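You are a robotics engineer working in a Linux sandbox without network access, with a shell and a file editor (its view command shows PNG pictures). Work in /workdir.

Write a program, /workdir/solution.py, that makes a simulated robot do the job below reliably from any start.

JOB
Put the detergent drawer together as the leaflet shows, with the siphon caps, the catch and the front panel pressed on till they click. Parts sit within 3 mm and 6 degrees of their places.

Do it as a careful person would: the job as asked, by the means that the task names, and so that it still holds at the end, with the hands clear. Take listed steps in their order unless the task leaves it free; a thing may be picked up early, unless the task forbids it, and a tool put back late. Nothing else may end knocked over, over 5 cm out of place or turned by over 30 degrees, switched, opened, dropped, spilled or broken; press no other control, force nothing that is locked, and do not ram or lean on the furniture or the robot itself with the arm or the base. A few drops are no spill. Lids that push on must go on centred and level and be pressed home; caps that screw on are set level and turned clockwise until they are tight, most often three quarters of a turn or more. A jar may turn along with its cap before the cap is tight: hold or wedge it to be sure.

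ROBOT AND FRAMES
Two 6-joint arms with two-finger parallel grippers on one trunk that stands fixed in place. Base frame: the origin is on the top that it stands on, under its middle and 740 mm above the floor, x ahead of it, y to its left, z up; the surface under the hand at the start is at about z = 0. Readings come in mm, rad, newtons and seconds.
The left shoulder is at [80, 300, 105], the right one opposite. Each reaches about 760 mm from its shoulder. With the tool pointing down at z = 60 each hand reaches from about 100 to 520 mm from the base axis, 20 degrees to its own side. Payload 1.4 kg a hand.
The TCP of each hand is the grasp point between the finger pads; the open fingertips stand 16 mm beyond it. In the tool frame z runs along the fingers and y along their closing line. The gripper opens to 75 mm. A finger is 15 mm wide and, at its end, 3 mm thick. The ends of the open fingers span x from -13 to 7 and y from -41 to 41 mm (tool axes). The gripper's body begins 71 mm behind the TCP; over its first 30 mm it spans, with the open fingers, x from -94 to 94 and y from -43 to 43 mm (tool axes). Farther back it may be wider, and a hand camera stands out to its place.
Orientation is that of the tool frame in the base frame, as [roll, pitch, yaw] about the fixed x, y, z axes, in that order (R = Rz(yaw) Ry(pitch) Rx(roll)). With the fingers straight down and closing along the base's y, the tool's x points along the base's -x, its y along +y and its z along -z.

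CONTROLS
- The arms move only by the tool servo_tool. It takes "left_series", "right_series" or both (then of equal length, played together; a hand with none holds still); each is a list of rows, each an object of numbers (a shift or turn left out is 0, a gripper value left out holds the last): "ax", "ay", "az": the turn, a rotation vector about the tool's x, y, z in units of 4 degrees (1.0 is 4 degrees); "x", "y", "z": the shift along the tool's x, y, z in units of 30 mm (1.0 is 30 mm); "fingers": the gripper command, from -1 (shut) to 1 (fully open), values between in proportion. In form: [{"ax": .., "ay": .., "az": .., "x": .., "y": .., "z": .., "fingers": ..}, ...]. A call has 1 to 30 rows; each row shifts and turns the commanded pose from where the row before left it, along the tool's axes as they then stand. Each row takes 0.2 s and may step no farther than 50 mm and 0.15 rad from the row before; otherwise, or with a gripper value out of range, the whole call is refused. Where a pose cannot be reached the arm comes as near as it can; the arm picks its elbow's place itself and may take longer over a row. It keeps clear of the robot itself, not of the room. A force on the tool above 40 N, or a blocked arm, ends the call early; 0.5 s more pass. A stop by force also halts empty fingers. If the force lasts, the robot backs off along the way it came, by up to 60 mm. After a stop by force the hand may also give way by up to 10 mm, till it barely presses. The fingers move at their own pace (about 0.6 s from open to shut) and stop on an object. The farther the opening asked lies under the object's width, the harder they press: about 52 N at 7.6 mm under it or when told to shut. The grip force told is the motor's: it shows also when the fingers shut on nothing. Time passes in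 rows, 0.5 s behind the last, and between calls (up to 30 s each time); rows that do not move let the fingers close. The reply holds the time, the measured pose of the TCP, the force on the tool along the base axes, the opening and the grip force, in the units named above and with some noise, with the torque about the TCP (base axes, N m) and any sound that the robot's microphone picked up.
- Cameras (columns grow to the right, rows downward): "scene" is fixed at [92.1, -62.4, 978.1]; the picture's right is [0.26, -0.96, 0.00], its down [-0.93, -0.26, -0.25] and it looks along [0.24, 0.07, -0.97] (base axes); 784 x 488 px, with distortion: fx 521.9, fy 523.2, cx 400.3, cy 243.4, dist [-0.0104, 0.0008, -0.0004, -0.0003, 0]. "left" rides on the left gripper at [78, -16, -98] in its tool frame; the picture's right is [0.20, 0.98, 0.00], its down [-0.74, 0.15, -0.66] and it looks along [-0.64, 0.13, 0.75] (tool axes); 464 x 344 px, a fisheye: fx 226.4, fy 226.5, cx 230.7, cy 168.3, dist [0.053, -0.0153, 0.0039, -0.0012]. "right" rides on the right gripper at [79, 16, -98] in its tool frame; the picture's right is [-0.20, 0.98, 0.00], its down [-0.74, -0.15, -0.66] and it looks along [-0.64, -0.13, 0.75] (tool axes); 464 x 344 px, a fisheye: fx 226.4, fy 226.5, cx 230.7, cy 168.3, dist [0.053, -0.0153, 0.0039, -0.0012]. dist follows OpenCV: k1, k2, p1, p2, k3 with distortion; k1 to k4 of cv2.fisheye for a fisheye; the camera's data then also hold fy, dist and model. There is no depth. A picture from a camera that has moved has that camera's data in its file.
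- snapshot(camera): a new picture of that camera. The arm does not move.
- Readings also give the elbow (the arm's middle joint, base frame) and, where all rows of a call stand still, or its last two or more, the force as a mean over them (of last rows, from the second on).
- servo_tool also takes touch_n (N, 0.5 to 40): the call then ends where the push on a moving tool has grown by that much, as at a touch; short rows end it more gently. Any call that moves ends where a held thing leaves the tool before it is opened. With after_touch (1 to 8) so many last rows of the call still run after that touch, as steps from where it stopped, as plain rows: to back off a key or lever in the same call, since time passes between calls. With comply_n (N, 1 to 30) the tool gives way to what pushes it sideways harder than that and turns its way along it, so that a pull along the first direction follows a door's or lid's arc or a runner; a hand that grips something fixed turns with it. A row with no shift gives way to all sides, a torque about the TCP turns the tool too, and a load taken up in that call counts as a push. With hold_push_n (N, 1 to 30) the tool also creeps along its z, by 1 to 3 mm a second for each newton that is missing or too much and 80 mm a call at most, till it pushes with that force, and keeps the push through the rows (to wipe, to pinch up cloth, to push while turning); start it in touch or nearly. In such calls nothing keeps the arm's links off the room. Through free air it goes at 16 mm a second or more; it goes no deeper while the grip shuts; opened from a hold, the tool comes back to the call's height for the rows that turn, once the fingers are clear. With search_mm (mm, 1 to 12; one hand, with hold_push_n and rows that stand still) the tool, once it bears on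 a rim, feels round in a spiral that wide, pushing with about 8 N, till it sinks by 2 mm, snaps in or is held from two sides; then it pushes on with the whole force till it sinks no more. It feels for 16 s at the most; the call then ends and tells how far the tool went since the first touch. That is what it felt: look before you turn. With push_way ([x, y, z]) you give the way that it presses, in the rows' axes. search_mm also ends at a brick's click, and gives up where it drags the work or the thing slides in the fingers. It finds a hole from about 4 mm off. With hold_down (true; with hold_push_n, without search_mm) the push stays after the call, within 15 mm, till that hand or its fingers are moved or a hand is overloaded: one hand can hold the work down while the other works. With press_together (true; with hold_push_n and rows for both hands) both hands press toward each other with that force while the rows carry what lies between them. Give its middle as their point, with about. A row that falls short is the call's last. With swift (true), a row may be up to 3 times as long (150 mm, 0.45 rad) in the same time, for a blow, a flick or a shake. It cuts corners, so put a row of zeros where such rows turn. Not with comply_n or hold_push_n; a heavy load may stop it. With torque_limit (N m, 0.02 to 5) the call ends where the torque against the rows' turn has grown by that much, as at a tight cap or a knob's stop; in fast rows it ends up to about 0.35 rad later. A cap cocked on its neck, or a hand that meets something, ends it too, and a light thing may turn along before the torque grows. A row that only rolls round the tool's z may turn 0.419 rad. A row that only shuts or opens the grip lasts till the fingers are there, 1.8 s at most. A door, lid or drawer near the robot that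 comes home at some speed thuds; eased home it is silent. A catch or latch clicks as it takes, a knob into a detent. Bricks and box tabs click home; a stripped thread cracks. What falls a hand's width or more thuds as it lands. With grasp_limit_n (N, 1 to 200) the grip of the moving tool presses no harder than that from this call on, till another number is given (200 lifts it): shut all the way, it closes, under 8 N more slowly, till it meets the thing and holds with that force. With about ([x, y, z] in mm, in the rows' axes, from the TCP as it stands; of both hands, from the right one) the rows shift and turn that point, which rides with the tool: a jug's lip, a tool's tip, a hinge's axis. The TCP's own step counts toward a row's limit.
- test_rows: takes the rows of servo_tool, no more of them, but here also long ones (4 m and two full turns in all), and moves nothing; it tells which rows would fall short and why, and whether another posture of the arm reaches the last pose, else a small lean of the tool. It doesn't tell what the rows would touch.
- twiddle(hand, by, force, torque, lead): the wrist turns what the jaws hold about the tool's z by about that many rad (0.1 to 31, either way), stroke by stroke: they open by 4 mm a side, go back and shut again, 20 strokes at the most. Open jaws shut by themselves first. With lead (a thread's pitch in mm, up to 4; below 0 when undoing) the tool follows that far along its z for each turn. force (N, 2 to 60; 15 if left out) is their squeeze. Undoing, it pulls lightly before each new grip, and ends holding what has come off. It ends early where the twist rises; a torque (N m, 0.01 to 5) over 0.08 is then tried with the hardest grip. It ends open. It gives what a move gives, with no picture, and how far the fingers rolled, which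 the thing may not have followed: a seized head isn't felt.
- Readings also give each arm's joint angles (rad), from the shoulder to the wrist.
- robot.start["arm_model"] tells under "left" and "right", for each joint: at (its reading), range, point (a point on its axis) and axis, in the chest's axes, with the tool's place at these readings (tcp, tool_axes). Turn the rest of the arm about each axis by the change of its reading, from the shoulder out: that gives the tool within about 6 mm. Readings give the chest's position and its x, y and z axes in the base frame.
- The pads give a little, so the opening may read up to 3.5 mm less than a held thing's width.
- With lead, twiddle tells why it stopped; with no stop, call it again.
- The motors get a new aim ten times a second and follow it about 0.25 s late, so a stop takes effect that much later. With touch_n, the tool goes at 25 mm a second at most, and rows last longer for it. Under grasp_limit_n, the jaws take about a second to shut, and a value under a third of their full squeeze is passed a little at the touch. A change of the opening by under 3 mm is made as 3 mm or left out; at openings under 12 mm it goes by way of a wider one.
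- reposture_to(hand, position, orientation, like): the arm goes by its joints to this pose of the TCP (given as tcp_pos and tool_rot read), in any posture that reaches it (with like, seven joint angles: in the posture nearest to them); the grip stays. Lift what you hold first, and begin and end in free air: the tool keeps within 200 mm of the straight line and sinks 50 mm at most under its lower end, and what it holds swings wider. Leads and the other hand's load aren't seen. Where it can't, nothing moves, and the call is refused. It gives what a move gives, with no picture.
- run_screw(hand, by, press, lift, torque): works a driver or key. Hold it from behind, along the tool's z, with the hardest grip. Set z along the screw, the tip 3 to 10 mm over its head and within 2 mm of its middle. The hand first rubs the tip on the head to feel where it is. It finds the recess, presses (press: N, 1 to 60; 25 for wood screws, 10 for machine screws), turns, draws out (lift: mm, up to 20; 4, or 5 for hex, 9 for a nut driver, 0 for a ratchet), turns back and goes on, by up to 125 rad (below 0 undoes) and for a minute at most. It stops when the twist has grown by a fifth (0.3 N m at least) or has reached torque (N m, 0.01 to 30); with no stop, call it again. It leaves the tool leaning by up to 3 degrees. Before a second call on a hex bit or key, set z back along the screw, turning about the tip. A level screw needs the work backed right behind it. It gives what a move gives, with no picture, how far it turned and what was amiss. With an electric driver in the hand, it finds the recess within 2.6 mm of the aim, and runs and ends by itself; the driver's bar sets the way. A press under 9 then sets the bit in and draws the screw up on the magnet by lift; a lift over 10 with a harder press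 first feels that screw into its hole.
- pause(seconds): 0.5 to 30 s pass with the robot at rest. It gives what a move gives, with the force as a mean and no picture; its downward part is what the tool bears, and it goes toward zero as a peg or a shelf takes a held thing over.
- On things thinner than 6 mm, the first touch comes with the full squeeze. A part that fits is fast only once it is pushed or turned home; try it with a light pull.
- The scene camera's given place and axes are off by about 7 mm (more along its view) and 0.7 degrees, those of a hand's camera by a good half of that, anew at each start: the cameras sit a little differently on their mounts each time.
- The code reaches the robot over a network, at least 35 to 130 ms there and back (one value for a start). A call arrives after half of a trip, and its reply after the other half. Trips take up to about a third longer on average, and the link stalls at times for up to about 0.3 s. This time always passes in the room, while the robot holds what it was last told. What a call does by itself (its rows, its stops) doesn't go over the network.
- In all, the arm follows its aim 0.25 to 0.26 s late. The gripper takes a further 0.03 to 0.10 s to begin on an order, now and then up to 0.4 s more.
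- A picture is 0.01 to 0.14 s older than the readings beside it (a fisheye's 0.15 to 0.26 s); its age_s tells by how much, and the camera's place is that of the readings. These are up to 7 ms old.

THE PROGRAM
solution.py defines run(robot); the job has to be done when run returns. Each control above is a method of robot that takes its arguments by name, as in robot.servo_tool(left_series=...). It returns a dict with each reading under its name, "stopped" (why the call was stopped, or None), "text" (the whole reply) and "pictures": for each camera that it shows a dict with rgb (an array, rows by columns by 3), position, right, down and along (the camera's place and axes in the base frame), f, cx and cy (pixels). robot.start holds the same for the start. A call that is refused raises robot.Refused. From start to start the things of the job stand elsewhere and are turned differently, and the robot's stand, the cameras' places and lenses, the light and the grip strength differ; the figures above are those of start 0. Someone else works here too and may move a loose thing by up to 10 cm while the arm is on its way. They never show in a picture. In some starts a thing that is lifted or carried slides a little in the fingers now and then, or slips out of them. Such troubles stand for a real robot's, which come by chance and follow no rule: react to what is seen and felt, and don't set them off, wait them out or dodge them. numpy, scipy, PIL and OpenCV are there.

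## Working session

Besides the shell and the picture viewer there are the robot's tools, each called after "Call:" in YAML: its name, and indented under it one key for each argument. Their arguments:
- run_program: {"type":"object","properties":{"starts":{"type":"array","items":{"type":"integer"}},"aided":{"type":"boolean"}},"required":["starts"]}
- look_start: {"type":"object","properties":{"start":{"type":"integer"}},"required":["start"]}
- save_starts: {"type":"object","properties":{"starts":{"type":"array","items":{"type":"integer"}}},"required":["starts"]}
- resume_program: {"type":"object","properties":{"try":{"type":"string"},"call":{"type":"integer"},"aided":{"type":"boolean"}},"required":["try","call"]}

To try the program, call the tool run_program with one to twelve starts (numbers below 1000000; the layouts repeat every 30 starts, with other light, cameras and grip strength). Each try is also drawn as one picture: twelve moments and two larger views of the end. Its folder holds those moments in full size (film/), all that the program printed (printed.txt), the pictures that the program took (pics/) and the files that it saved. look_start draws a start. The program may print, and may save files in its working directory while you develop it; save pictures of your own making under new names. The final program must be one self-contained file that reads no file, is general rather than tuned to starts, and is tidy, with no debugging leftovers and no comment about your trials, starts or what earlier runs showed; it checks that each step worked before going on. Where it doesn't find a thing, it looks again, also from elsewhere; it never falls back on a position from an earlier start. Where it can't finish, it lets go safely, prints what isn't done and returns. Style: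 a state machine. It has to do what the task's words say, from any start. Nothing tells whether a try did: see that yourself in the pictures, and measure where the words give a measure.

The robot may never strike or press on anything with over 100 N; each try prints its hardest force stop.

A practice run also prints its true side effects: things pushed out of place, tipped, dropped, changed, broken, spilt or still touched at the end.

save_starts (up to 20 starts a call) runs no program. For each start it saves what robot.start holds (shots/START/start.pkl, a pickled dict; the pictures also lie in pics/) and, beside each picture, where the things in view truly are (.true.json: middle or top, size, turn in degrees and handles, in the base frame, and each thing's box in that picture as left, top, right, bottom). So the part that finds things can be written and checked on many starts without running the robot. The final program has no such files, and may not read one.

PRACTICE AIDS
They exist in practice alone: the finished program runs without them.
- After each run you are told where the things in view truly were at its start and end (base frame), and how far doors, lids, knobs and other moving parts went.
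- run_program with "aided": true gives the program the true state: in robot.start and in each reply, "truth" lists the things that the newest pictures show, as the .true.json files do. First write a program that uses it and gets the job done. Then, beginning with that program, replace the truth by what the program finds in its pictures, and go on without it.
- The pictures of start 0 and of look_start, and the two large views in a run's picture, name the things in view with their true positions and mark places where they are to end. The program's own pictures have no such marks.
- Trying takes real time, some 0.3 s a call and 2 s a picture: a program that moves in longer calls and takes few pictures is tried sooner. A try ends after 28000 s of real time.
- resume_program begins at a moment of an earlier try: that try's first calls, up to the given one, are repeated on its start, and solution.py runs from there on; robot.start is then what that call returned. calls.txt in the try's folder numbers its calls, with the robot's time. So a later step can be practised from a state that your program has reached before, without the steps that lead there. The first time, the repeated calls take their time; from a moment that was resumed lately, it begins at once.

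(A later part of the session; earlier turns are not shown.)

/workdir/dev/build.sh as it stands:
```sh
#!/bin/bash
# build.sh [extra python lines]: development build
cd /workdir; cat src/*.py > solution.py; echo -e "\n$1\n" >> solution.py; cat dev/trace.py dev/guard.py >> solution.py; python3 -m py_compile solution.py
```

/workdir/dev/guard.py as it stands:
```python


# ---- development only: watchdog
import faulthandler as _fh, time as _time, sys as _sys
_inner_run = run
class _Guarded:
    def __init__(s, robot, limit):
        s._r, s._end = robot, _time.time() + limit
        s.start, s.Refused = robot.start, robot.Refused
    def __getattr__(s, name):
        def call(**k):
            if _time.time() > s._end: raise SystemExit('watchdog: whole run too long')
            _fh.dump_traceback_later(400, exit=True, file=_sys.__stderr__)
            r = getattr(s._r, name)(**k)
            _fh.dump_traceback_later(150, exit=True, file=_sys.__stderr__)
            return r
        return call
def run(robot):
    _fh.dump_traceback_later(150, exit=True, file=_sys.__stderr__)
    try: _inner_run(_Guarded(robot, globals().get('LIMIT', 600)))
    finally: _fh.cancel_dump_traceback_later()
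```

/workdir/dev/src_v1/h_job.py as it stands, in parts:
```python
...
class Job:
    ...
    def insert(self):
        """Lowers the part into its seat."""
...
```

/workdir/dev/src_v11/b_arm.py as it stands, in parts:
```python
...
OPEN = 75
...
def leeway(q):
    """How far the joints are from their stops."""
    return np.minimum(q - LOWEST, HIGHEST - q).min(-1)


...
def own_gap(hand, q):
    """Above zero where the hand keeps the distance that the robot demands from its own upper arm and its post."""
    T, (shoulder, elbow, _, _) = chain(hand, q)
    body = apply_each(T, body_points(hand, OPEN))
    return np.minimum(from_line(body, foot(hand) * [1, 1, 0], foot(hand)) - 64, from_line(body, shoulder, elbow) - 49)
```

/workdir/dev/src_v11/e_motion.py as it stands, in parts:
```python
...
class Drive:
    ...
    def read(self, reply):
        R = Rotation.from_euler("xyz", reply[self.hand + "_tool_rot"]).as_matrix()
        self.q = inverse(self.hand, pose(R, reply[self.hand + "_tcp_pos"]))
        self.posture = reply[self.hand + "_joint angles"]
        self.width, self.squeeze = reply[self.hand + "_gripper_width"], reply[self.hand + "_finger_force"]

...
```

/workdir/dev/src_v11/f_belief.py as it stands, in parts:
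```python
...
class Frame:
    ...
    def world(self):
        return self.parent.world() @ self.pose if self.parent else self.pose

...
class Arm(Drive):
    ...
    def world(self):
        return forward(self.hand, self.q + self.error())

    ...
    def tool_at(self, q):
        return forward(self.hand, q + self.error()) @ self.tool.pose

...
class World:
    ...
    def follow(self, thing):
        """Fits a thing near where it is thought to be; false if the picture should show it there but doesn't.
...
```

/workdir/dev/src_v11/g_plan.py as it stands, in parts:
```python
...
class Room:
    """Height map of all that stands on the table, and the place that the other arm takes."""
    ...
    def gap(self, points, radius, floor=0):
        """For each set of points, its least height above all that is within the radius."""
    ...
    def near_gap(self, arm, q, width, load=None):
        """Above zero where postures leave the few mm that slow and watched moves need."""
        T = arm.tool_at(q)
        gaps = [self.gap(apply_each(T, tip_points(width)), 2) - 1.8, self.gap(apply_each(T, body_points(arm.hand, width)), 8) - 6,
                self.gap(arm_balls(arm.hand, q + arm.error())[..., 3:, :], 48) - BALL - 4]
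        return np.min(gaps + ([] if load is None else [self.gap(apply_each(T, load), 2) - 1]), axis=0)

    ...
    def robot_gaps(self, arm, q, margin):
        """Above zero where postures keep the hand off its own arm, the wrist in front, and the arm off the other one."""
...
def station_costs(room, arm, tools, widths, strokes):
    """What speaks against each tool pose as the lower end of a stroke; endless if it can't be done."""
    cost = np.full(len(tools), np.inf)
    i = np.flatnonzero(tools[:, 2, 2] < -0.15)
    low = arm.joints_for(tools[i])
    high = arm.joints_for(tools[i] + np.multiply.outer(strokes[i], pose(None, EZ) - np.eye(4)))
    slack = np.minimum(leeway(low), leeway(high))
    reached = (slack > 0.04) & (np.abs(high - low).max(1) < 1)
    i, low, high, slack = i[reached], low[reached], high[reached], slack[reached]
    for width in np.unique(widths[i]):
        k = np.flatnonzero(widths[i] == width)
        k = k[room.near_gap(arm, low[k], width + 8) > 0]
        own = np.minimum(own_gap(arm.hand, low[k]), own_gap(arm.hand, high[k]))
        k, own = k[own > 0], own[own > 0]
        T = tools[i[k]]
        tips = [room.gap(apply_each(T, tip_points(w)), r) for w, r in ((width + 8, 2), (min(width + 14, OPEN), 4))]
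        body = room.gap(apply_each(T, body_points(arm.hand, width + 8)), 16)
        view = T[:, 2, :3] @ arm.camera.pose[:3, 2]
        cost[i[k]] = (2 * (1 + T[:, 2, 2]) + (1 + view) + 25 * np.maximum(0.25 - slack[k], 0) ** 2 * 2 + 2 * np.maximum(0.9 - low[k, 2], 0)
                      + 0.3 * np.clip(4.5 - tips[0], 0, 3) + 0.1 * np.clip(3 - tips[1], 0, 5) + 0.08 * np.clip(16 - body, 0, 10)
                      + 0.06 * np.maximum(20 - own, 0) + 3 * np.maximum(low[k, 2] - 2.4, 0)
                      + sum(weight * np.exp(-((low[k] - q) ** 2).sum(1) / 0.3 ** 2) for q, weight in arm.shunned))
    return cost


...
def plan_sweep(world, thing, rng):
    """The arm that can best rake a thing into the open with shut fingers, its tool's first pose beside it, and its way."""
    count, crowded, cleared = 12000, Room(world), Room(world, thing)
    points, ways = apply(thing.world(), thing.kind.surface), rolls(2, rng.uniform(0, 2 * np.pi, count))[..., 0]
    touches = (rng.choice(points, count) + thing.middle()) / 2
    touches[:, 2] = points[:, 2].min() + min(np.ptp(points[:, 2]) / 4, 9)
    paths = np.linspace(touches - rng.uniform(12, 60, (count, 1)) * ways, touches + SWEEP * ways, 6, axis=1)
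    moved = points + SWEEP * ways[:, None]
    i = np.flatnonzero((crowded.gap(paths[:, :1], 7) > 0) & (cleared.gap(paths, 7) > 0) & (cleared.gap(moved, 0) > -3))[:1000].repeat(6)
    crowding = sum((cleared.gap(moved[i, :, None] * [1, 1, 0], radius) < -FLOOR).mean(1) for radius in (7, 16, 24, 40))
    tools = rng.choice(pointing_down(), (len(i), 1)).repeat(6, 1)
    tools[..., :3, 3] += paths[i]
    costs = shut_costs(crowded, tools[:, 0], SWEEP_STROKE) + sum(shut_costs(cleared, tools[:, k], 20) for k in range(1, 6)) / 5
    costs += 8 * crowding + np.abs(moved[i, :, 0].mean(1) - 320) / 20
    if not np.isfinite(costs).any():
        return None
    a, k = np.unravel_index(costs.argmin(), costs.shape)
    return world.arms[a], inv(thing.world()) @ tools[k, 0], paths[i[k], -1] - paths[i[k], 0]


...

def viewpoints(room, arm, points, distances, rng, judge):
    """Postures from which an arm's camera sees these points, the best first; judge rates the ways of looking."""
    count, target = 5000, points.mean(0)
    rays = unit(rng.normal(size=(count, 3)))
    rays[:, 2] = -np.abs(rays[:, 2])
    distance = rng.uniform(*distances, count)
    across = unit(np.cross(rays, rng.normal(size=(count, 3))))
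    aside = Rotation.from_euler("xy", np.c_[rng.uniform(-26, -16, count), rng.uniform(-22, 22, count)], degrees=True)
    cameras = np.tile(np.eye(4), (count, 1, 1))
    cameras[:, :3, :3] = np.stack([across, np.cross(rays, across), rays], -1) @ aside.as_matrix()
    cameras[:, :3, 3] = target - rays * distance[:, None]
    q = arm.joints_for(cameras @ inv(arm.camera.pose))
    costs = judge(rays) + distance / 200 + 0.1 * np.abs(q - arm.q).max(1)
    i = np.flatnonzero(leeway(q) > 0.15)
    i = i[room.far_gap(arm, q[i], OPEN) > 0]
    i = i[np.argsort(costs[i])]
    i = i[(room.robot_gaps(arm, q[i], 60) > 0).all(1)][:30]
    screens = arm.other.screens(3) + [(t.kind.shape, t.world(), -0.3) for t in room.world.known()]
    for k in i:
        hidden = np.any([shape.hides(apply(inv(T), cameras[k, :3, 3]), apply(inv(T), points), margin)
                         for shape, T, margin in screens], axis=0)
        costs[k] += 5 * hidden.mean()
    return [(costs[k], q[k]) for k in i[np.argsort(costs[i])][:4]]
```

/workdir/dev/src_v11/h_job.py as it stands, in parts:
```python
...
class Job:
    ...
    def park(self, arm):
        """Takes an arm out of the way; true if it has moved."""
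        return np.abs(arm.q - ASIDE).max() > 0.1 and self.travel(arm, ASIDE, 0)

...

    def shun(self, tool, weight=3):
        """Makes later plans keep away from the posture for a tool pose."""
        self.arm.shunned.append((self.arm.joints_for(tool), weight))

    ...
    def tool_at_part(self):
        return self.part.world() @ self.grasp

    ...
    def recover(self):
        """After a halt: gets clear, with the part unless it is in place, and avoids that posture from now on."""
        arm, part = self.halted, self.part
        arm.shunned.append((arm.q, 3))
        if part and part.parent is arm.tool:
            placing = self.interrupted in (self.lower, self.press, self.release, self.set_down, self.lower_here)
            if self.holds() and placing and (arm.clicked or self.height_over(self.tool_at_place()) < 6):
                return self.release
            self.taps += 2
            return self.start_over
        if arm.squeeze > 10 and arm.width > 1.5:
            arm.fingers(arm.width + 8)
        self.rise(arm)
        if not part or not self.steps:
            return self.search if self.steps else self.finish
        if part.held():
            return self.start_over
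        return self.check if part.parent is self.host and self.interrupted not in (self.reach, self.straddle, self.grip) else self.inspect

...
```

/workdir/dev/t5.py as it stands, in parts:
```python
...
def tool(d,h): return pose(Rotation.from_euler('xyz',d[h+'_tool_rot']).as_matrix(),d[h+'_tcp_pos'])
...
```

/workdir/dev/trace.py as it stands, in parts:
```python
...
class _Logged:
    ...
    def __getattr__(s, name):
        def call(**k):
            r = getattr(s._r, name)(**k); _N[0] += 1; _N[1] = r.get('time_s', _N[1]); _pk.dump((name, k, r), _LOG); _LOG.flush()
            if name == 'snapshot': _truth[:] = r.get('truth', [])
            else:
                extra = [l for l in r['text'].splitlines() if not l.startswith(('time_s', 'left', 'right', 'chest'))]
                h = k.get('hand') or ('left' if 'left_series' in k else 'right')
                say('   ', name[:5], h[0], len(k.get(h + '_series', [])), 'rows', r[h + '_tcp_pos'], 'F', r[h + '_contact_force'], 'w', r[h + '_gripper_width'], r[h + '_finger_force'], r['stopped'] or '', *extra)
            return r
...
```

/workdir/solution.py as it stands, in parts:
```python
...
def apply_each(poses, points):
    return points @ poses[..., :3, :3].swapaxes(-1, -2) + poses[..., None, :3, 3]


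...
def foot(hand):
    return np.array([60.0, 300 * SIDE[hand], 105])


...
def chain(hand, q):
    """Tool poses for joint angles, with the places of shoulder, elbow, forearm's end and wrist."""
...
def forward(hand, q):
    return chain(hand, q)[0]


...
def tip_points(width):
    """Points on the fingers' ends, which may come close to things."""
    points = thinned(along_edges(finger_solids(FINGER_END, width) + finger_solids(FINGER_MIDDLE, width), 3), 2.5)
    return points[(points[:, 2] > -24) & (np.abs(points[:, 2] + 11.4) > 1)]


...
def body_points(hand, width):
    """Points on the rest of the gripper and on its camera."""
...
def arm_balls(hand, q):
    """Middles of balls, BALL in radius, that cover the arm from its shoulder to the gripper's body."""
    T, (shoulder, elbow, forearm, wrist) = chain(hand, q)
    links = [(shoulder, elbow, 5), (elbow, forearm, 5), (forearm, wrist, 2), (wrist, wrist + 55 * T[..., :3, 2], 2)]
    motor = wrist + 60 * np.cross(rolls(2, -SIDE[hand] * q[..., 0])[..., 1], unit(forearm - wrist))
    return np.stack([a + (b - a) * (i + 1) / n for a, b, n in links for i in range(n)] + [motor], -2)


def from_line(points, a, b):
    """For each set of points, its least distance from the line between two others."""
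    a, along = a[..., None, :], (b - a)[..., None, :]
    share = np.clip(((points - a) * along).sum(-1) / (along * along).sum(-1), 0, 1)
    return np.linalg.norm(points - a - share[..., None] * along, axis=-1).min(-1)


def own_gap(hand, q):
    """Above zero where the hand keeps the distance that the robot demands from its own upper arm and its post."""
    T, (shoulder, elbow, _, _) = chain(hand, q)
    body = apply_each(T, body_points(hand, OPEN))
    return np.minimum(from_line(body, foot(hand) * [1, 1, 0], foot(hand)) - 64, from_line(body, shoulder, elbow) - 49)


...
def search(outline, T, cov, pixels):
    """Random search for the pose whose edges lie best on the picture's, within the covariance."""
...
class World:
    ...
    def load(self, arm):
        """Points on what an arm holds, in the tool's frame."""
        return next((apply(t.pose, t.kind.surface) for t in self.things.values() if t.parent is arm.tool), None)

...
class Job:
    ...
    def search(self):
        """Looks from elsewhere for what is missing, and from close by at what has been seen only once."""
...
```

```bash
cd /workdir; cp dev/final_048.py solution.py; cat > dev/guard3.py <<'E'
import sys,pickle,re,numpy as np,collections
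sys.path.insert(0,'/workdir'); import solution as S
Lq,Rq,out=pickle.load(open('/workdir/runs/054_start350/guard.pkl','rb'))
np.set_printoptions(suppress=True,precision=2,linewidth=170)
ok=[];bad=[];c=collections.Counter()
for h,qs,text in out:
    m=re.search(r'\(row (\d+): ([^;]*); short by ([\d.]+)',text)
    if not m:
        c[text[:25]]+=1
        if text.startswith('every'): ok+=[(h,q) for q in qs[12::2]]+[(h,qs[-1])]
        continue
    k=int(m.group(1))-1; c[m.group(2),k<8]+=1
    if k<8 or 'meet' not in m.group(2): continue
    step=np.linalg.norm(S.forward(h,qs[k])[:3,3]-S.forward(h,qs[k-1])[:3,3])
    ok+=[(h,q) for q in qs[12:k:2]]+[(h,qs[k-1])]
    bad.append((h,qs[k]+(qs[k-1]-qs[k])*min(float(m.group(3))/step,1),'body' in m.group(2)))
def feats(h,q):
    o='left' if h=='right' else 'right'
    T,(sh,el,fo,wr)=S.chain(h,q); body=S.apply_each(T,S.body_points(h,S.OPEN)); tips=S.apply_each(T,S.tip_points(S.OPEN)[::12])
    balls=S.arm_balls(h,q); Z=np.zeros(3); up=np.array([0,0,900.])
    _,(osh,oel,_,_)=S.chain(o,S.ASIDE)
    fl=lambda p,a,b:S.from_line(p,np.broadcast_to(a,sh.shape),np.broadcast_to(b,sh.shape))
    return np.transpose([fl(balls,Z,up),fl(body,Z,up),fl(body,S.foot(o)*[1,1,0],S.foot(o)),fl(body,osh,oel),fl(balls,osh,oel),S.own_gap(h,q),fl(tips,S.foot(o)*[1,1,0],S.foot(o))])
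def F(l): return np.vstack([feats(h,np.array([x[1] for x in l if x[0]==h])) for h in S.HANDS])
if __name__=='__main__':
    print(c)
    bad.sort(key=lambda x:x[0]); fo=F(ok); fb=F(bad); isb=np.array([x[2] for x in bad])
    print('cols: balls-trunk, body-trunk, body-otherpost, body-otherupper, balls-otherupper, own, tips-otherpost')
    print('ok pct',*[np.percentile(fo,p,axis=0).round() for p in(0,1,5,20)],sep='\n')
    for name,m in(('body',isb),('other',~isb)):
        print(name,m.sum()); print(*[np.percentile(fb[m],p,axis=0).round() for p in(0,10,50,90,100)],sep='\n')
    i=np.flatnonzero(isb)
    for k in i[::len(i)//25]: print(bad[k][0][0],bad[k][1],S.forward(*bad[k][:2])[:3,3].round(),fb[k].round())
E
python3 dev/guard3.py
```

```text
Counter({'every row is in reach': 1604, ("the arm would meet the robot's body", False): 111, ('the arm would meet the other arm', False): 81, ("the arm would meet the robot's body", True): 4})
cols: balls-trunk, body-trunk, body-otherpost, body-otherupper, balls-otherupper, own, tips-otherpost
ok pct
[16.  2. 34. 20. 71. -5. 31.]
[ 61.  28.  75.  67. 112.   2. 105.]
[102.  65. 136. 126. 180.  21. 167.]
[161. 121. 229. 219. 275.  68. 264.]
body 111
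[21.  1. 45. 32. 78. -3. 44.]
[ 43.  15.  64.  69. 111.  10.  73.]
[ 94.  85. 229. 232. 233. 161. 259.]
[251. 238. 491. 493. 471. 279. 578.]
[328. 386. 679. 681. 606. 342. 689.]
other 81
[43. 89. 33. 11. 65. 93. 28.]
[ 76. 131.  43.  32.  74. 170.  61.]
[101. 195.  61.  48. 102. 238. 116.]
[143. 285.  98.  82. 160. 304. 165.]
[160. 325. 166. 166. 195. 339. 259.]
l [-0.47  0.26  2.32  1.3   1.83 -0.61] [108. 400.  40.] [328. 371. 647. 653. 606.  14. 656.]
l [ 1.26 -0.14  2.55  0.05  1.75  0.99] [155. -13.  21.] [150.  31. 267. 277. 334. 167. 260.]
l [ 1.48  0.81  1.03  1.13  1.47 -1.8 ] [ 134. -211.   41.] [ 89. 142.  58.  62.  85. 225.  70.]
l [-1.54 -0.33  2.78  0.84  0.79  0.87] [204. 379.  44.] [242. 359. 640. 639. 498.  12. 655.]
l [ 0.73  0.26  2.44  1.39  1.7  -1.56] [147. 309.  28.] [264. 228. 481. 493. 471.  -3. 578.]
l [1.35 1.05 0.72 1.22 1.42 0.88] [ 113. -211.   15.] [125. 150.  57.  64. 134. 190.  61.]
l [1.29 0.27 1.92 0.89 1.48 1.08] [ 97. -19.  30.] [142.  10. 230. 236. 251. 183. 239.]
l [ 0.68 -0.45  2.7   0.26  1.05  0.09] [180.  94.  33.] [252. 162. 394. 393. 473.  25. 373.]
l [1.63 0.1  1.69 1.05 2.45 1.14] [144. -48. 166.] [ 44.   1. 225. 197. 190. 197. 229.]
l [ 1.03 -0.62  2.7   0.8   2.26  1.06] [200. 213.  27.] [210. 166. 453. 460. 443.  21. 482.]
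l [1.63 0.25 1.28 1.14 2.04 0.8 ] [  81. -109.  206.] [ 48.  25. 211. 118. 155. 210. 179.]
l [ 1.44 -0.08  1.99  1.3   1.95  1.91] [114.  57.  99.] [100.   8. 284. 268. 283. 120. 317.]
l [ 1.5   0.07  2.09  0.83  1.49 -1.38] [113.  -0.  41.] [ 78.  27. 238. 239. 244. 166. 259.]
l [ 1.53  0.53  1.83  0.18  2.05 -1.23] [ 191. -165.   25.] [ 73. 146.  89.  95. 138. 253. 154.]
r [-0.71 -0.12  2.41  1.24  1.89  0.63] [ 110. -379.   42.] [298. 313. 584. 583. 556.   8. 666.]
r [ 1.43  0.58  1.99 -0.33  1.74 -1.53] [204. 213.  11.] [102. 166.  86.  94. 172. 317. 129.]
r [-0.81 -0.03  2.34  1.35  1.99  1.25] [ 109. -394.   46.] [315. 361. 621. 624. 572.  10. 672.]
r [0.89 0.2  2.24 1.38 1.68 1.02] [ 112. -206.   41.] [236. 112. 399. 394. 420.  20. 478.]
r [1.33 0.46 1.66 1.22 1.94 1.21] [155.  -1.  28.] [129.  30. 234. 244. 214. 172. 278.]
r [ 1.3  -0.16  2.58 -0.22  1.79  0.76] [162.  47.  52.] [138.  35. 245. 252. 329. 190. 233.]
r [ 1.58  0.05  2.47  0.94  2.24 -1.21] [ 194. -143.   40.] [ 70. 103. 363. 380. 343.  68. 405.]
r [-1.7  -0.12  2.41  1.37  0.99 -1.81] [ 101. -410.   40.] [295. 376. 671. 672. 552.   5. 669.]
r [ 1.56  0.17  1.89  1.01  1.56 -1.7 ] [104.  31.  63.] [ 63.  21. 219. 219. 210. 187. 227.]
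r [1.31 0.52 1.79 0.14 1.24 1.02] [101. 201.  31.] [135.  93.  90.  99. 187. 279.  72.]
r [1.56 0.62 1.39 1.2  1.97 0.8 ] [100.  75.  34.] [ 68.  12. 124. 130. 117. 193. 180.]
r [ 1.57  0.3   1.84  1.02  1.62 -1.07] [109.  11.  39.] [ 62.   8. 196. 203. 194. 173. 237.]
r [ 1.58  0.66  1.64  0.45  2.44 -0.51] [195. 134.  30.] [ 58. 114. 107. 113. 111. 198. 180.]
r [-1.35 -0.08  2.37  1.33  1.66  1.47] [ 111. -397.   38.] [305. 379. 665. 666. 562.  12. 656.]
```

```bash
cd /workdir; cat > dev/guard4.py <<'E'
from guard3 import *
import guard3
def feats(h,q):
    o='left' if h=='right' else 'right'
    T=S.forward(h,q); body=S.apply_each(T,S.body_points(h,S.OPEN)); balls=S.arm_balls(h,q)
    d=lambda p,c:np.linalg.norm(p[...,:2]-c[:2],axis=-1).min(-1)
    return np.transpose([d(balls,np.zeros(2)),d(body,np.zeros(2)),d(body,S.foot(o)),d(balls,S.foot(o)),S.own_gap(h,q)])
guard3.feats=feats
bad.sort(key=lambda x:x[0]); fo=F(ok); fb=F(bad); isb=np.array([x[2] for x in bad])
for th in ([75,45,100,100,20],[90,45,110,130,25],[105,45,120,150,25],[105,60,140,170,30],[110,110,150,150,25]):
    g=(fb-th).min(1); go=(fo-th).min(1)
    print(th,'missed body %d other %d'%((g[isb]>0).sum(),(g[~isb]>0).sum()),'ok penalised %.2f'%(go<0).mean(),'depth at boundary',np.percentile(-g,[10,50,90]).round(), 'by',np.bincount((fb-th).argmin(1)))
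th=[105,45,120,150,25]
for k in np.flatnonzero((fb-th).min(1)>-5): print(bad[k][0][0],isb[k],bad[k][1],S.forward(*bad[k][:2])[:3,3].round(),fb[k].round())
for j,(lo,hi) in enumerate([(40,130),(0,70),(30,170),(60,200),(-5,40)]):
    e=np.linspace(lo,hi,10); th=np.array([90,45,110,130,25]); 
    rest=lambda f:np.delete(f-th,j,1).min(1)>0
    print(j,e.round(),'\n  bad',np.histogram(fb[rest(fb),j],e)[0],'\n  ok ',np.histogram(fo[rest(fo),j],e)[0])
E
cd dev; python3 guard4.py
```

```text
[75, 45, 100, 100, 20] missed body 11 other 1 ok penalised 0.11 depth at boundary [ 6. 34. 61.] by [24 35 97 13 23]
[90, 45, 110, 130, 25] missed body 6 other 0 ok penalised 0.13 depth at boundary [14. 47. 72.] by [35 27 82 27 21]
[105, 45, 120, 150, 25] missed body 4 other 0 ok penalised 0.15 depth at boundary [15. 60. 84.] by [46 17 73 35 21]
[105, 60, 140, 170, 30] missed body 0 other 0 ok penalised 0.20 depth at boundary [ 24.  76. 104.] by [33 27 75 36 21]
[110, 110, 150, 150, 25] missed body 2 other 0 ok penalised 0.28 depth at boundary [ 25.  86. 111.] by [17 45 97 13 20]
l True [ 1.39 -0.61  2.83  0.69  2.13 -1.19] [204. 194.  31.] [156. 160. 407. 428.  27.]
l True [ 0.77 -0.03  2.4   1.15  1.45  0.42] [106. 203.  30.] [251. 172. 434. 461.  21.]
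l True [ 0.68 -0.45  2.7   0.26  1.05  0.09] [180.  94.  33.] [252. 162. 393. 473.  25.]
l True [ 1.42  0.29  2.1  -0.08  1.69  0.68] [ 123. -159.   34.] [106.  49. 134. 212. 275.]
l True [1.   0.18 2.28 1.49 1.79 1.85] [109. 214.  34.] [213.  97. 363. 402.  22.]
l True [ 1.03 -0.62  2.7   0.8   2.26  1.06] [200. 213.  27.] [210. 166. 453. 451.  21.]
r True [1.4  0.18 2.16 0.37 2.1  0.56] [182.  31.  14.] [110.  51. 218. 243. 181.]
0 [ 40.  50.  60.  70.  80.  90. 100. 110. 120. 130.] 
  bad [4 1 5 3 0 2 2 0 0] 
  ok  [ 16  27  39  72  83 122 168 207 316]
1 [ 0.  8. 16. 23. 31. 39. 47. 54. 62. 70.] 
  bad [2 5 2 6 2 0 3 0 0] 
  ok  [  9  15  32  36  59  85 113 157 223]
2 [ 30.  46.  61.  77.  92. 108. 123. 139. 154. 170.] 
  bad [8 8 9 3 2 0 1 0 0] 
  ok  [ 21  30  69  86 128 186 240 277 365]
3 [ 60.  76.  91. 107. 122. 138. 153. 169. 184. 200.] 
  bad [0 0 1 0 0 0 0 0 0] 
  ok  [  0   1   3  15  24  58  96 132 205]
4 [-5.  0.  5. 10. 15. 20. 25. 30. 35. 40.] 
  bad [2 3 5 4 2 3 2 1 0] 
  ok  [ 87 223 161 195 160 187 257 206 296]
```

```bash
cd /workdir; python3 - <<'E'
import pickle,re
f=open('runs/028_start198/log.pkl','rb'); n=0
while n<56:
    name,k,r=pickle.load(f)
    if name in('belief','start'): continue
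    n+=1
    if n in(52,53): print(n,name,[l for l in r['text'].splitlines() if not re.match(r'(left|right)_|chest',l)], r['right_tcp_pos'])
E
cat runs/052_start350/printed.txt | cut -c1-400; diff <(cat src/*.py) runs/052_start350/solution.py | head -30; sed -n 1,400p runs/051_start350/calls.txt | tr '\n' ';' | sed 's/ s servo_tool/v/g; s/ s snapshot/p/g' | cut -c700-2200
```

```text
52 servo_tool ['time_s: 123.7', "right hand out of reach, approached as far as the arm can: row 5 (row 5: the arm would meet the robot's body; short by 4.0 mm and 0.0 rad)", "right joints allow a turn about the tool's z of: [0.0, -1.047]"] [206.3, 216.8, 57.7]
53 servo_tool ['time_s: 126.7', "right joints allow a turn about the tool's z of: [1.222, -1.396]"] [206.7, 214.9, 117.4]
time_s: 262.2
left_tcp_pos: [279.1, 449.1, 383.5]
left_tool_rot: [3.14, 0.982, -2.539]
left_contact_force: [-0.6, -2.1, -5.2]
left_moment: [-0.1, 0.01, -0.03]
left_gripper_width: 0.0
left_finger_force: 41.3
left_joint angles: [-0.592, -0.332, 0.0, 1.237, 1.253, 1.581, 0.005]
left_elbow: [4.9, 262.9, 355.1]
right_tcp_pos: [144.5, 185.0, 244.2]
right_tool_rot: [2.83, 0.85, -2.829]
right_contact_force: [0.9, -5.5, -3.1]
right_moment: [-0.13, 0.02, 0.05]
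right_gripper_width: 75.0
right_finger_force: 0.1
right_joint angles: [1.534, 0.412, 0.0, 1.028, 0.997, 2.175, 0.853]
right_elbow: [63.9, -174.0, 346.9]
right hand out of reach, approached as far as the arm can: row 27 (row 27: the arm would meet the other arm; short by 12.0 mm and 0.017 rad)
right joints allow a turn about the tool's z of: [1.047, 0.0]
chest position: [-0.1, -0.1, 105.3]
chest axes: [[1.0, 0.0, 0.0], [0.0, 1.0, 0.0], [0.0, 0.0, 1.0]]
px right hand would fall short: row 1 (row 1: the arm would meet the other arm; short by 30.0 mm and 0.0 rad; no clear posture reaches the last pose from here; it does with the tool turned by [-0.122, 0.227, 0.052] rad about the base axes)
mx every row is in reach
py right hand would fall short: row 1 (row 1: the arm would meet the other arm; short by 30.0 mm and 0.0 rad; no clear posture reaches the last pose from here; it does with the tool turned by [0.017, 0.192, 0.175] rad about the base axes)
my every row is in reach
pz every row is in reach
mz every row is in reach
1,2387d0
< import functools
< import itertools
< import re
< 
< import cv2
< import numpy as np
< from scipy.spatial import ConvexHull, cKDTree
< from scipy.spatial.transform import Rotation
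< 
< # ---------------------------------------------------------------- geometry
< 
< EX, EY, EZ = np.eye(3)
< DEG = np.pi / 180
< 
< 
< def unit(v):
<     v = np.asarray(v, float)
<     return v / (np.linalg.norm(v, axis=-1, keepdims=True) + 1e-12)
< 
< 
< def grid(*values):
<     return list(itertools.product(*values))
< 
< 
< def turn(vector):
<     """Rotation matrix of a rotation vector."""
<     return cv2.Rodrigues(np.asarray(vector, float))[0]
< 
< 
3.4v;77 155.6v;78 155.6p;79 155.9p;80 158.2v;81 158.3p;82 158.5p;83 160.8v;84 162.3v;85 164.3v;86 166.3v;87 169.1v;88 171.2v;89 173.6v;90 173.7p;91 176.0v;92 177.2v;93 178.6v;94 179.7v;95 179.8p;96 181.2v;97 183.4v;98 183.4p;99 190.5v;100 192.7v;101 192.7p;102 199.9v;103 204.9v;104 205.0p;105 207.4v;106 209.5v;107 209.6p;108 212.1v;109 212.2p;110 214.0v;111 214.1p;112 215.9v;113 219.1v;114 219.2p;115 226.0v;116 227.4v;117 227.4p;118 229.7v;119 231.9v;120 231.9p;121 234.0v;122 235.2v;123 236.4v;124 239.6v;125 239.6p;126 244.3v;127 244.4p;128 250.1v;129 250.2p;130 256.1v;131 262.2v;132 263.0v;133 263.8v;134 264.6v;135 265.4v;136 266.2v;137 267.0v;138 267.8v;139 268.6v;140 269.4v;141 270.2v;142 271.0v;143 271.8v;144 272.6v;145 273.4v;146 274.1v;147 274.9v;148 275.7v;149 276.5v;150 277.3v;151 278.1v;152 278.9v;153 279.7v;154 280.5v;155 281.3v;156 282.1v;157 282.9v;158 283.7v;159 284.5v;160 285.3v;161 286.1v;162 286.9v;163 287.7v;164 288.5v;165 289.3v;166 290.1v;167 290.9v;168 291.7v;169 292.5v;170 293.2v;
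```

```bash
cd /workdir; python3 - <<'E'
import re
def sub(f,a,b):
    s=open(f).read(); assert s.count(a)==1,(f,a,s.count(a)); open(f,'w').write(s.replace(a,b))
sub('src/b_arm.py','''    return np.minimum(from_line(body, foot(hand) * [1, 1, 0], foot(hand)) - 64, from_line(body, shoulder, elbow) - 49)
''','''    return np.minimum(from_line(body, foot(hand) * [1, 1, 0], foot(hand)) - 64, from_line(body, shoulder, elbow) - 49)


def crowding(hand, q):
    """By how much postures come nearer to the trunk, the other shoulder or their own arm than the robot surely allows."""
    body, balls = apply_each(forward(hand, q), body_points(hand, OPEN)), arm_balls(hand, q)
    excess = [least - np.linalg.norm(points[..., :2] - place, axis=-1).min(-1)
              for points, place, least in ((balls, 0, 105), (body, 0, 55), (body, foot(hand)[:2] * [1, -1], 130))]
    return np.max(excess + [28 - own_gap(hand, q)], axis=0).clip(0)
''')
sub('src/g_plan.py','''        own = np.minimum(own_gap(arm.hand, low[k]), own_gap(arm.hand, high[k]))
        k, own = k[own > 0], own[own > 0]
''','''        k = k[np.minimum(own_gap(arm.hand, low[k]), own_gap(arm.hand, high[k])) > 0]
''')
sub('src/g_plan.py','''                      + 0.06 * np.maximum(20 - own, 0) + 3 * np.maximum(low[k, 2] - 2.4, 0)
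''','''                      + 0.08 * np.maximum(crowding(arm.hand, low[k]), crowding(arm.hand, high[k])) + 3 * np.maximum(low[k, 2] - 2.4, 0)
''')
sub('src/g_plan.py','''    crowding = sum((cleared.gap(moved[i, :, None]''','''    hemmed_in = sum((cleared.gap(moved[i, :, None]''')
sub('src/g_plan.py','''    costs += 8 * crowding + ''','''    costs += 8 * hemmed_in + ''')
sub('src/g_plan.py','''def viewpoints(room''','''def way_out(room, arm, rng):
    """A posture near by, and no lower, in which an arm is farther from the rest of the robot; or None."""
    paths = np.linspace(arm.q, arm.q + 0.12 * rng.normal(size=(60, 6)), 10, axis=1)
    clear = (room.near_gap(arm, paths, round(arm.width), room.world.load(arm)) > -2).all(1)
    ends = paths[clear & (leeway(paths[:, -1]) > 0.02), -1]
    ends = ends[arm.tool_at(ends)[:, 2, 3] > arm.tool.world()[2, 3]]
    return ends[(room.robot_gaps(arm, ends, 120).clip(None, 0).sum(1) - crowding(arm.hand, ends)).argmax()] if len(ends) else None


def viewpoints(room''')
sub('src/h_job.py','''    def shun(self, tool, weight=3):''','''    def get_free(self, arm):
        """Where an arm can't rise: has it step aside, and takes the helping arm out of its way."""
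        q = way_out(Room(self.world), arm, self.rng)
        if q is not None:
            arm.follow([q])
        if arm is self.arm:
            self.park(arm.other)

    def shun(self, tool, weight=3):''')
sub('src/h_job.py','''        arm.shunned.append((arm.q, 3))
        if part and''','''        arm.shunned.append((arm.q, 3))
        if self.interrupted in (self.recover, self.start_over):
            self.get_free(arm)
        elif self.interrupted == self.reach:
            self.shun(self.tool_at_part())
        if part and''')
E
grep -n "crowding" src/*.py; grep -n "def load" -A8 src/f_belief.py; grep -n "def apply_each" -A5 src/a_geom.py
sed -i "s/if not l.startswith(('time_s', 'left', 'right', 'chest'))\]/if not l.startswith(('time_s', 'left', 'right', 'chest')) or 'out of reach' in l]/" dev/trace.py; dev/build.sh "LIMIT=3600\nOVERLAYS=True"; time python3 dev/smoke.py 3 | tail -15
```

```text
src/b_arm.py:163:def crowding(hand, q):
src/g_plan.py:126:                      + 0.08 * np.maximum(crowding(arm.hand, low[k]), crowding(arm.hand, high[k])) + 3 * np.maximum(low[k, 2] - 2.4, 0)
src/g_plan.py:313:    return ends[(room.robot_gaps(arm, ends, 120).clip(None, 0).sum(1) - crowding(arm.hand, ends)).argmax()] if len(ends) else None
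262:    def load(self, arm):
263-        """Points on what an arm holds, in the tool's frame."""
264-        return next((apply(t.pose, t.kind.surface) for t in self.things.values() if t.parent is arm.tool), None)
265-
266-    def look(self, arm=None, only=None):
267-        """Takes a picture and brings the belief up to date, on all things or only on the drawer and these.
268-
269-        Where the drawer doesn't show, the parts that are fitted to it stand in for it.
270-        """
51:def apply_each(poses, points):
52-    return points @ poses[..., :3, :3].swapaxes(-1, -2) + poses[..., None, :3, 3]
53-
54-
55-def nudge(v):
56-    """Pose of a six-vector: shift in mm, then turn in rad."""
[59 0s]   NO ROUTE right
[215 0s] finish second cap cpu 30
[218 0s] plans/taps panel:3/3 catch:1/0 gate:1/0 basket:1/0 bleach:1/0 softener:1/0 first:2/0 second:2/0
real	0m31.318s
user	0m29.551s
sys	0m1.418s
```

```bash
cd /workdir; dev/build.sh "LIMIT=3600\nOVERLAYS=False\ncrowding = lambda hand,q: 0.75*np.maximum(20-own_gap(hand,q),0)"
```

```text
(no output)
```

Call:
run_program:
  starts: [350,353,323,330,300]
  aided: true

```text
start 350: the program ran to its end; ended at 736 s after 410 calls; force stops 0; side effects: none; picture: runs/055_start350/film.png
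truly, at the start (base frame, mm): detergent drawer middle [328.0, 93.0, 23.0], turned -66.0 degrees; softener cup middle [579.0, -204.0, 28.0], turned 14.0 degrees; bleach cup middle [523.0, 253.0, 28.0], turned 37.0 degrees; tablet basket middle [411.0, 438.0, 28.0], turned 103.0 degrees; liquid gate middle [398.0, -210.0, 37.0], turned -90.0 degrees; siphon cap middle [295.0, -172.0, 34.0], turned -119.0 degrees; siphon cap middle [343.0, -74.0, 34.0], turned -85.0 degrees; release catch middle [508.0, -14.0, 10.0], turned -152.0 degrees; drawer front panel middle [346.0, 279.0, 15.0], turned 3.0 degrees; detergent drawer leaflet middle [695.0, 182.0, 133.0], turned -96.0 degrees
truly, at the end (base frame, mm): detergent drawer middle [336.0, 88.0, 23.0], turned -67.0 degrees; softener cup middle [293.0, 31.0, 32.0], turned 112.0 degrees; bleach cup middle [374.0, 64.0, 32.0], turned -67.0 degrees; tablet basket middle [253.0, 87.0, 32.0], turned 113.0 degrees; liquid gate middle [384.0, 141.0, 35.0], turned -67.0 degrees; siphon cap middle [293.0, 31.0, 43.0], turned -98.0 degrees; siphon cap middle [374.0, 64.0, 43.0], turned -63.0 degrees; release catch middle [435.0, 90.0, 48.0], turned 114.0 degrees; drawer front panel middle [220.0, 40.0, 36.0], turned -67.0 degrees
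halted: right arm: it fell short
[133 267s] recover catch cpu 35
[134 270s] inspect catch cpu 35
halted: right arm: it fell short
[143 287s] recover catch cpu 39
[144 290s] inspect catch cpu 39
halted: left arm: stopped in row 3 (left hand): the arm was blocked; the commanded pose is now the measured one
[180 355s] recover catch cpu 44
[406 721s] finish second cap cpu 84
[409 736s] plans/taps panel:3/3 catch:4/0 gate:1/0 basket:1/0 bleach:1/0 softener:1/0 first:1/0 second:1/0

start 353: the program ran to its end; ended at 680 s after 361 calls; force stops 0; side effects: none; picture: runs/055_start353/film.png
truly, at the start (base frame, mm): detergent drawer middle [347.0, 10.0, 23.0], turned -62.0 degrees; softener cup middle [547.0, -257.0, 28.0], turned 106.0 degrees; bleach cup middle [459.0, 240.0, 28.0], turned -151.0 degrees; tablet basket middle [109.0, 165.0, 28.0], turned 156.0 degrees; liquid gate middle [398.0, -310.0, 37.0], turned -90.0 degrees; siphon cap middle [231.0, -171.0, 14.0], turned 35.0 degrees; siphon cap middle [462.0, -230.0, 34.0], turned -90.0 degrees; release catch middle [470.0, -145.0, 14.0], turned -63.0 degrees; drawer front panel middle [313.0, 256.0, 36.0], turned -85.0 degrees; detergent drawer leaflet middle [633.0, 20.0, 133.0], turned -95.0 degrees
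truly, at the end (base frame, mm): detergent drawer middle [355.0, 9.0, 23.0], turned -61.0 degrees; softener cup middle [319.0, -52.0, 32.0], turned -61.0 degrees; bleach cup middle [395.0, -9.0, 32.0], turned 119.0 degrees; tablet basket middle [273.0, -2.0, 32.0], turned 120.0 degrees; liquid gate middle [397.0, 67.0, 35.0], turned -61.0 degrees; siphon cap middle [395.0, -9.0, 43.0], turned -51.0 degrees; siphon cap middle [319.0, -52.0, 43.0], turned -78.0 degrees; release catch middle [453.0, 22.0, 48.0], turned -59.0 degrees; drawer front panel middle [245.0, -52.0, 36.0], turned -61.0 degrees
halted: right arm: it fell short
[140 282s] recover basket cpu 49
[141 284s] inspect basket cpu 49
halted: left arm: it fell short
[151 306s] recover basket cpu 51
[152 309s] inspect basket cpu 51
[358 668s] finish second cap cpu 106
[360 680s] plans/taps panel:1/3 catch:1/0 gate:1/0 basket:3/0 bleach:1/0 softener:1/0 first:3/0 second:1/0

start 323: the program ran to its end; ended at 723 s after 419 calls; force stops 0; side effects: none; picture: runs/055_start323/film.png
truly, at the start (base frame, mm): detergent drawer middle [347.0, 10.0, 23.0], turned -62.0 degrees; softener cup middle [547.0, -257.0, 28.0], turned 106.0 degrees; bleach cup middle [459.0, 240.0, 28.0], turned -151.0 degrees; tablet basket middle [109.0, 165.0, 28.0], turned 156.0 degrees; liquid gate middle [398.0, -310.0, 37.0], turned -90.0 degrees; siphon cap middle [231.0, -171.0, 14.0], turned 35.0 degrees; siphon cap middle [462.0, -230.0, 34.0], turned -90.0 degrees; release catch middle [470.0, -145.0, 14.0], turned -63.0 degrees; drawer front panel middle [313.0, 256.0, 36.0], turned -85.0 degrees; detergent drawer leaflet middle [633.0, 20.0, 133.0], turned -95.0 degrees
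truly, at the end (base frame, mm): detergent drawer middle [357.0, 14.0, 23.0], turned -61.0 degrees; softener cup middle [320.0, -48.0, 32.0], turned -61.0 degrees; bleach cup middle [398.0, -4.0, 32.0], turned 119.0 degrees; tablet basket middle [275.0, 2.0, 32.0], turned 119.0 degrees; liquid gate middle [399.0, 71.0, 35.0], turned -61.0 degrees; siphon cap middle [320.0, -48.0, 43.0], turned 99.0 degrees; siphon cap middle [398.0, -4.0, 43.0], turned -76.0 degrees; release catch middle [455.0, 27.0, 48.0], turned -60.0 degrees; drawer front panel middle [247.0, -48.0, 36.0], turned -61.0 degrees
halted: right arm: it fell short
[168 287s] recover basket cpu 33
[169 289s] inspect basket cpu 33
halted: left arm: it fell short
[179 312s] recover basket cpu 35
[180 315s] inspect basket cpu 35
[416 713s] finish second cap cpu 83
[418 723s] plans/taps panel:1/3 catch:1/5 gate:1/0 basket:3/0 bleach:1/0 softener:1/0 first:1/0 second:3/0

start 330: the program ran to its end; ended at 538 s after 331 calls; force stops 0; side effects: none; picture: runs/055_start330/film.png
truly, at the start (base frame, mm): detergent drawer middle [278.0, 41.0, 23.0], turned -73.0 degrees; softener cup middle [57.0, -114.0, 28.0], turned -145.0 degrees; bleach cup middle [472.0, -24.0, 28.0], turned -19.0 degrees; tablet basket middle [310.0, 374.0, 28.0], turned 64.0 degrees; liquid gate middle [348.0, -260.0, 37.0], turned -90.0 degrees; siphon cap middle [241.0, -213.0, 34.0], turned -108.0 degrees; siphon cap middle [347.0, -171.0, 14.0], turned -56.0 degrees; release catch middle [316.0, -101.0, 14.0], turned -91.0 degrees; drawer front panel middle [234.0, 243.0, 15.0], turned 159.0 degrees; detergent drawer leaflet middle [654.0, 38.0, 133.0], turned -93.0 degrees
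truly, at the end (base frame, mm): detergent drawer middle [277.0, 42.0, 23.0], turned -73.0 degrees; softener cup middle [57.0, -114.0, 28.0], turned -145.0 degrees; bleach cup middle [313.0, 15.0, 32.0], turned -73.0 degrees; tablet basket middle [195.0, 47.0, 32.0], turned -73.0 degrees; liquid gate middle [330.0, 90.0, 35.0], turned -73.0 degrees; siphon cap middle [241.0, -213.0, 34.0], turned -108.0 degrees; siphon cap middle [347.0, -171.0, 14.0], turned -56.0 degrees; release catch middle [376.0, 35.0, 48.0], turned -72.0 degrees; drawer front panel middle [157.0, 5.0, 36.0], turned -73.0 degrees
ver softener cup cpu 58
halted: left arm: it fell short
[303 516s] recover softener cup cpu 58
halted: left arm: it fell short
[304 516s] recover softener cup cpu 59
halted: left arm: it fell short
[305 517s] recover softener cup cpu 59
halted: left arm: it fell short
[306 518s] recover softener cup cpu 59
halted: left arm: it fell short
[307 519s] recover softener cup cpu 59
halted: left arm: it fell short
[308 520s] recover softener cup cpu 59
halted: left arm: it fell short
[309 520s] recover softener cup cpu 59
halted: left arm: it fell short
[310 521s] recover softener cup cpu 59
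halted: left arm: it fell short
[311 522s] recover softener cup cpu 59
halted: left arm: it fell short
[312 523s] recover softener cup cpu 59
halted: left arm: it fell short
[313 524s] recover softener cup cpu 59
halted: left arm: it fell short
[314 524s] recover softener cup cpu 59
halted: left arm: it fell short
[315 525s] recover softener cup cpu 59
halted: left arm: it fell short
[316 526s] recover softener cup cpu 59
halted: left arm: it fell short
[317 527s] recover softener cup cpu 59
halted: left arm: it fell short
[318 528s] recover softener cup cpu 59
halted: left arm: it fell short
[319 529s] recover softener cup cpu 60
halted: left arm: it fell short
[320 530s] abandon softener cup cpu 60
[320 530s] recover softener cup cpu 60
halted: left arm: it fell short
[321 530s] abandon softener cup cpu 60
[321 530s] recover softener cup cpu 60
halted: left arm: it fell short
[322 531s] abandon softener cup cpu 60
[322 531s] recover softener cup cpu 60
halted: left arm: it fell short
[323 532s] abandon softener cup cpu 60
[323 532s] recover softener cup cpu 60
halted: left arm: it fell short
[324 533s] abandon softener cup cpu 60
[324 533s] recover softener cup cpu 60
halted: left arm: it fell short
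[325 534s] abandon softener cup cpu 60
[325 534s] recover softener cup cpu 60
halted: left arm: it fell short
[326 534s] abandon softener cup cpu 60
[326 534s] recover softener cup cpu 60
halted: left arm: it fell short
[327 535s] abandon softener cup cpu 60
[327 535s] recover softener cup cpu 60
halted: left arm: it fell short
[328 536s] abandon softener cup cpu 60
[328 536s] recover softener cup cpu 60
halted: left arm: it fell short
[329 537s] abandon softener cup cpu 60
[329 537s] recover softener cup cpu 60
halted: left arm: it fell short
not done: first cap
not done: second cap
not done: softener cup
[330 538s] plans/taps panel:4/3 catch:1/1 gate:1/2 basket:1/0 bleach:1/0

start 300: the program ran to its end; ended at 758 s after 427 calls; force stops 0; side effects: none; picture: runs/055_start300/film.png
truly, at the start (base frame, mm): detergent drawer middle [278.0, 41.0, 23.0], turned -73.0 degrees; softener cup middle [57.0, -114.0, 28.0], turned -145.0 degrees; bleach cup middle [472.0, -24.0, 28.0], turned -19.0 degrees; tablet basket middle [310.0, 374.0, 28.0], turned 64.0 degrees; liquid gate middle [348.0, -260.0, 37.0], turned -90.0 degrees; siphon cap middle [241.0, -213.0, 34.0], turned -108.0 degrees; siphon cap middle [347.0, -171.0, 14.0], turned -56.0 degrees; release catch middle [316.0, -101.0, 14.0], turned -91.0 degrees; drawer front panel middle [234.0, 243.0, 15.0], turned 159.0 degrees; detergent drawer leaflet middle [654.0, 38.0, 133.0], turned -93.0 degrees
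truly, at the end (base frame, mm): detergent drawer middle [278.0, 41.0, 23.0], turned -73.0 degrees; softener cup middle [230.0, -12.0, 32.0], turned 107.0 degrees; bleach cup middle [315.0, 14.0, 32.0], turned -73.0 degrees; tablet basket middle [196.0, 47.0, 32.0], turned -73.0 degrees; liquid gate middle [332.0, 89.0, 35.0], turned -73.0 degrees; siphon cap middle [230.0, -12.0, 43.0], turned -71.0 degrees; siphon cap middle [315.0, 14.0, 43.0], turned -152.0 degrees; release catch middle [377.0, 34.0, 48.0], turned -73.0 degrees; drawer front panel middle [158.0, 5.0, 36.0], turned -73.0 degrees
halted: left arm: it fell short
[15 47s] recover panel cpu 14
[16 49s] inspect panel cpu 14
halted: right arm: it fell short
[262 477s] recover softener cup cpu 45
[263 479s] inspect softener cup cpu 45
halted: right arm: it fell short
[267 484s] recover softener cup cpu 46
halted: right arm: it fell short
[268 485s] recover softener cup cpu 46
[270 489s] inspect softener cup cpu 46
[284 509s]   NO ROUTE right
[284 509s] put_away softener cup cpu 48
[424 746s] finish second cap cpu 69
[426 758s] plans/taps panel:4/3 catch:1/0 gate:1/0 basket:1/0 bleach:1/0 softener:6/0 first:2/0 second:1/0
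```

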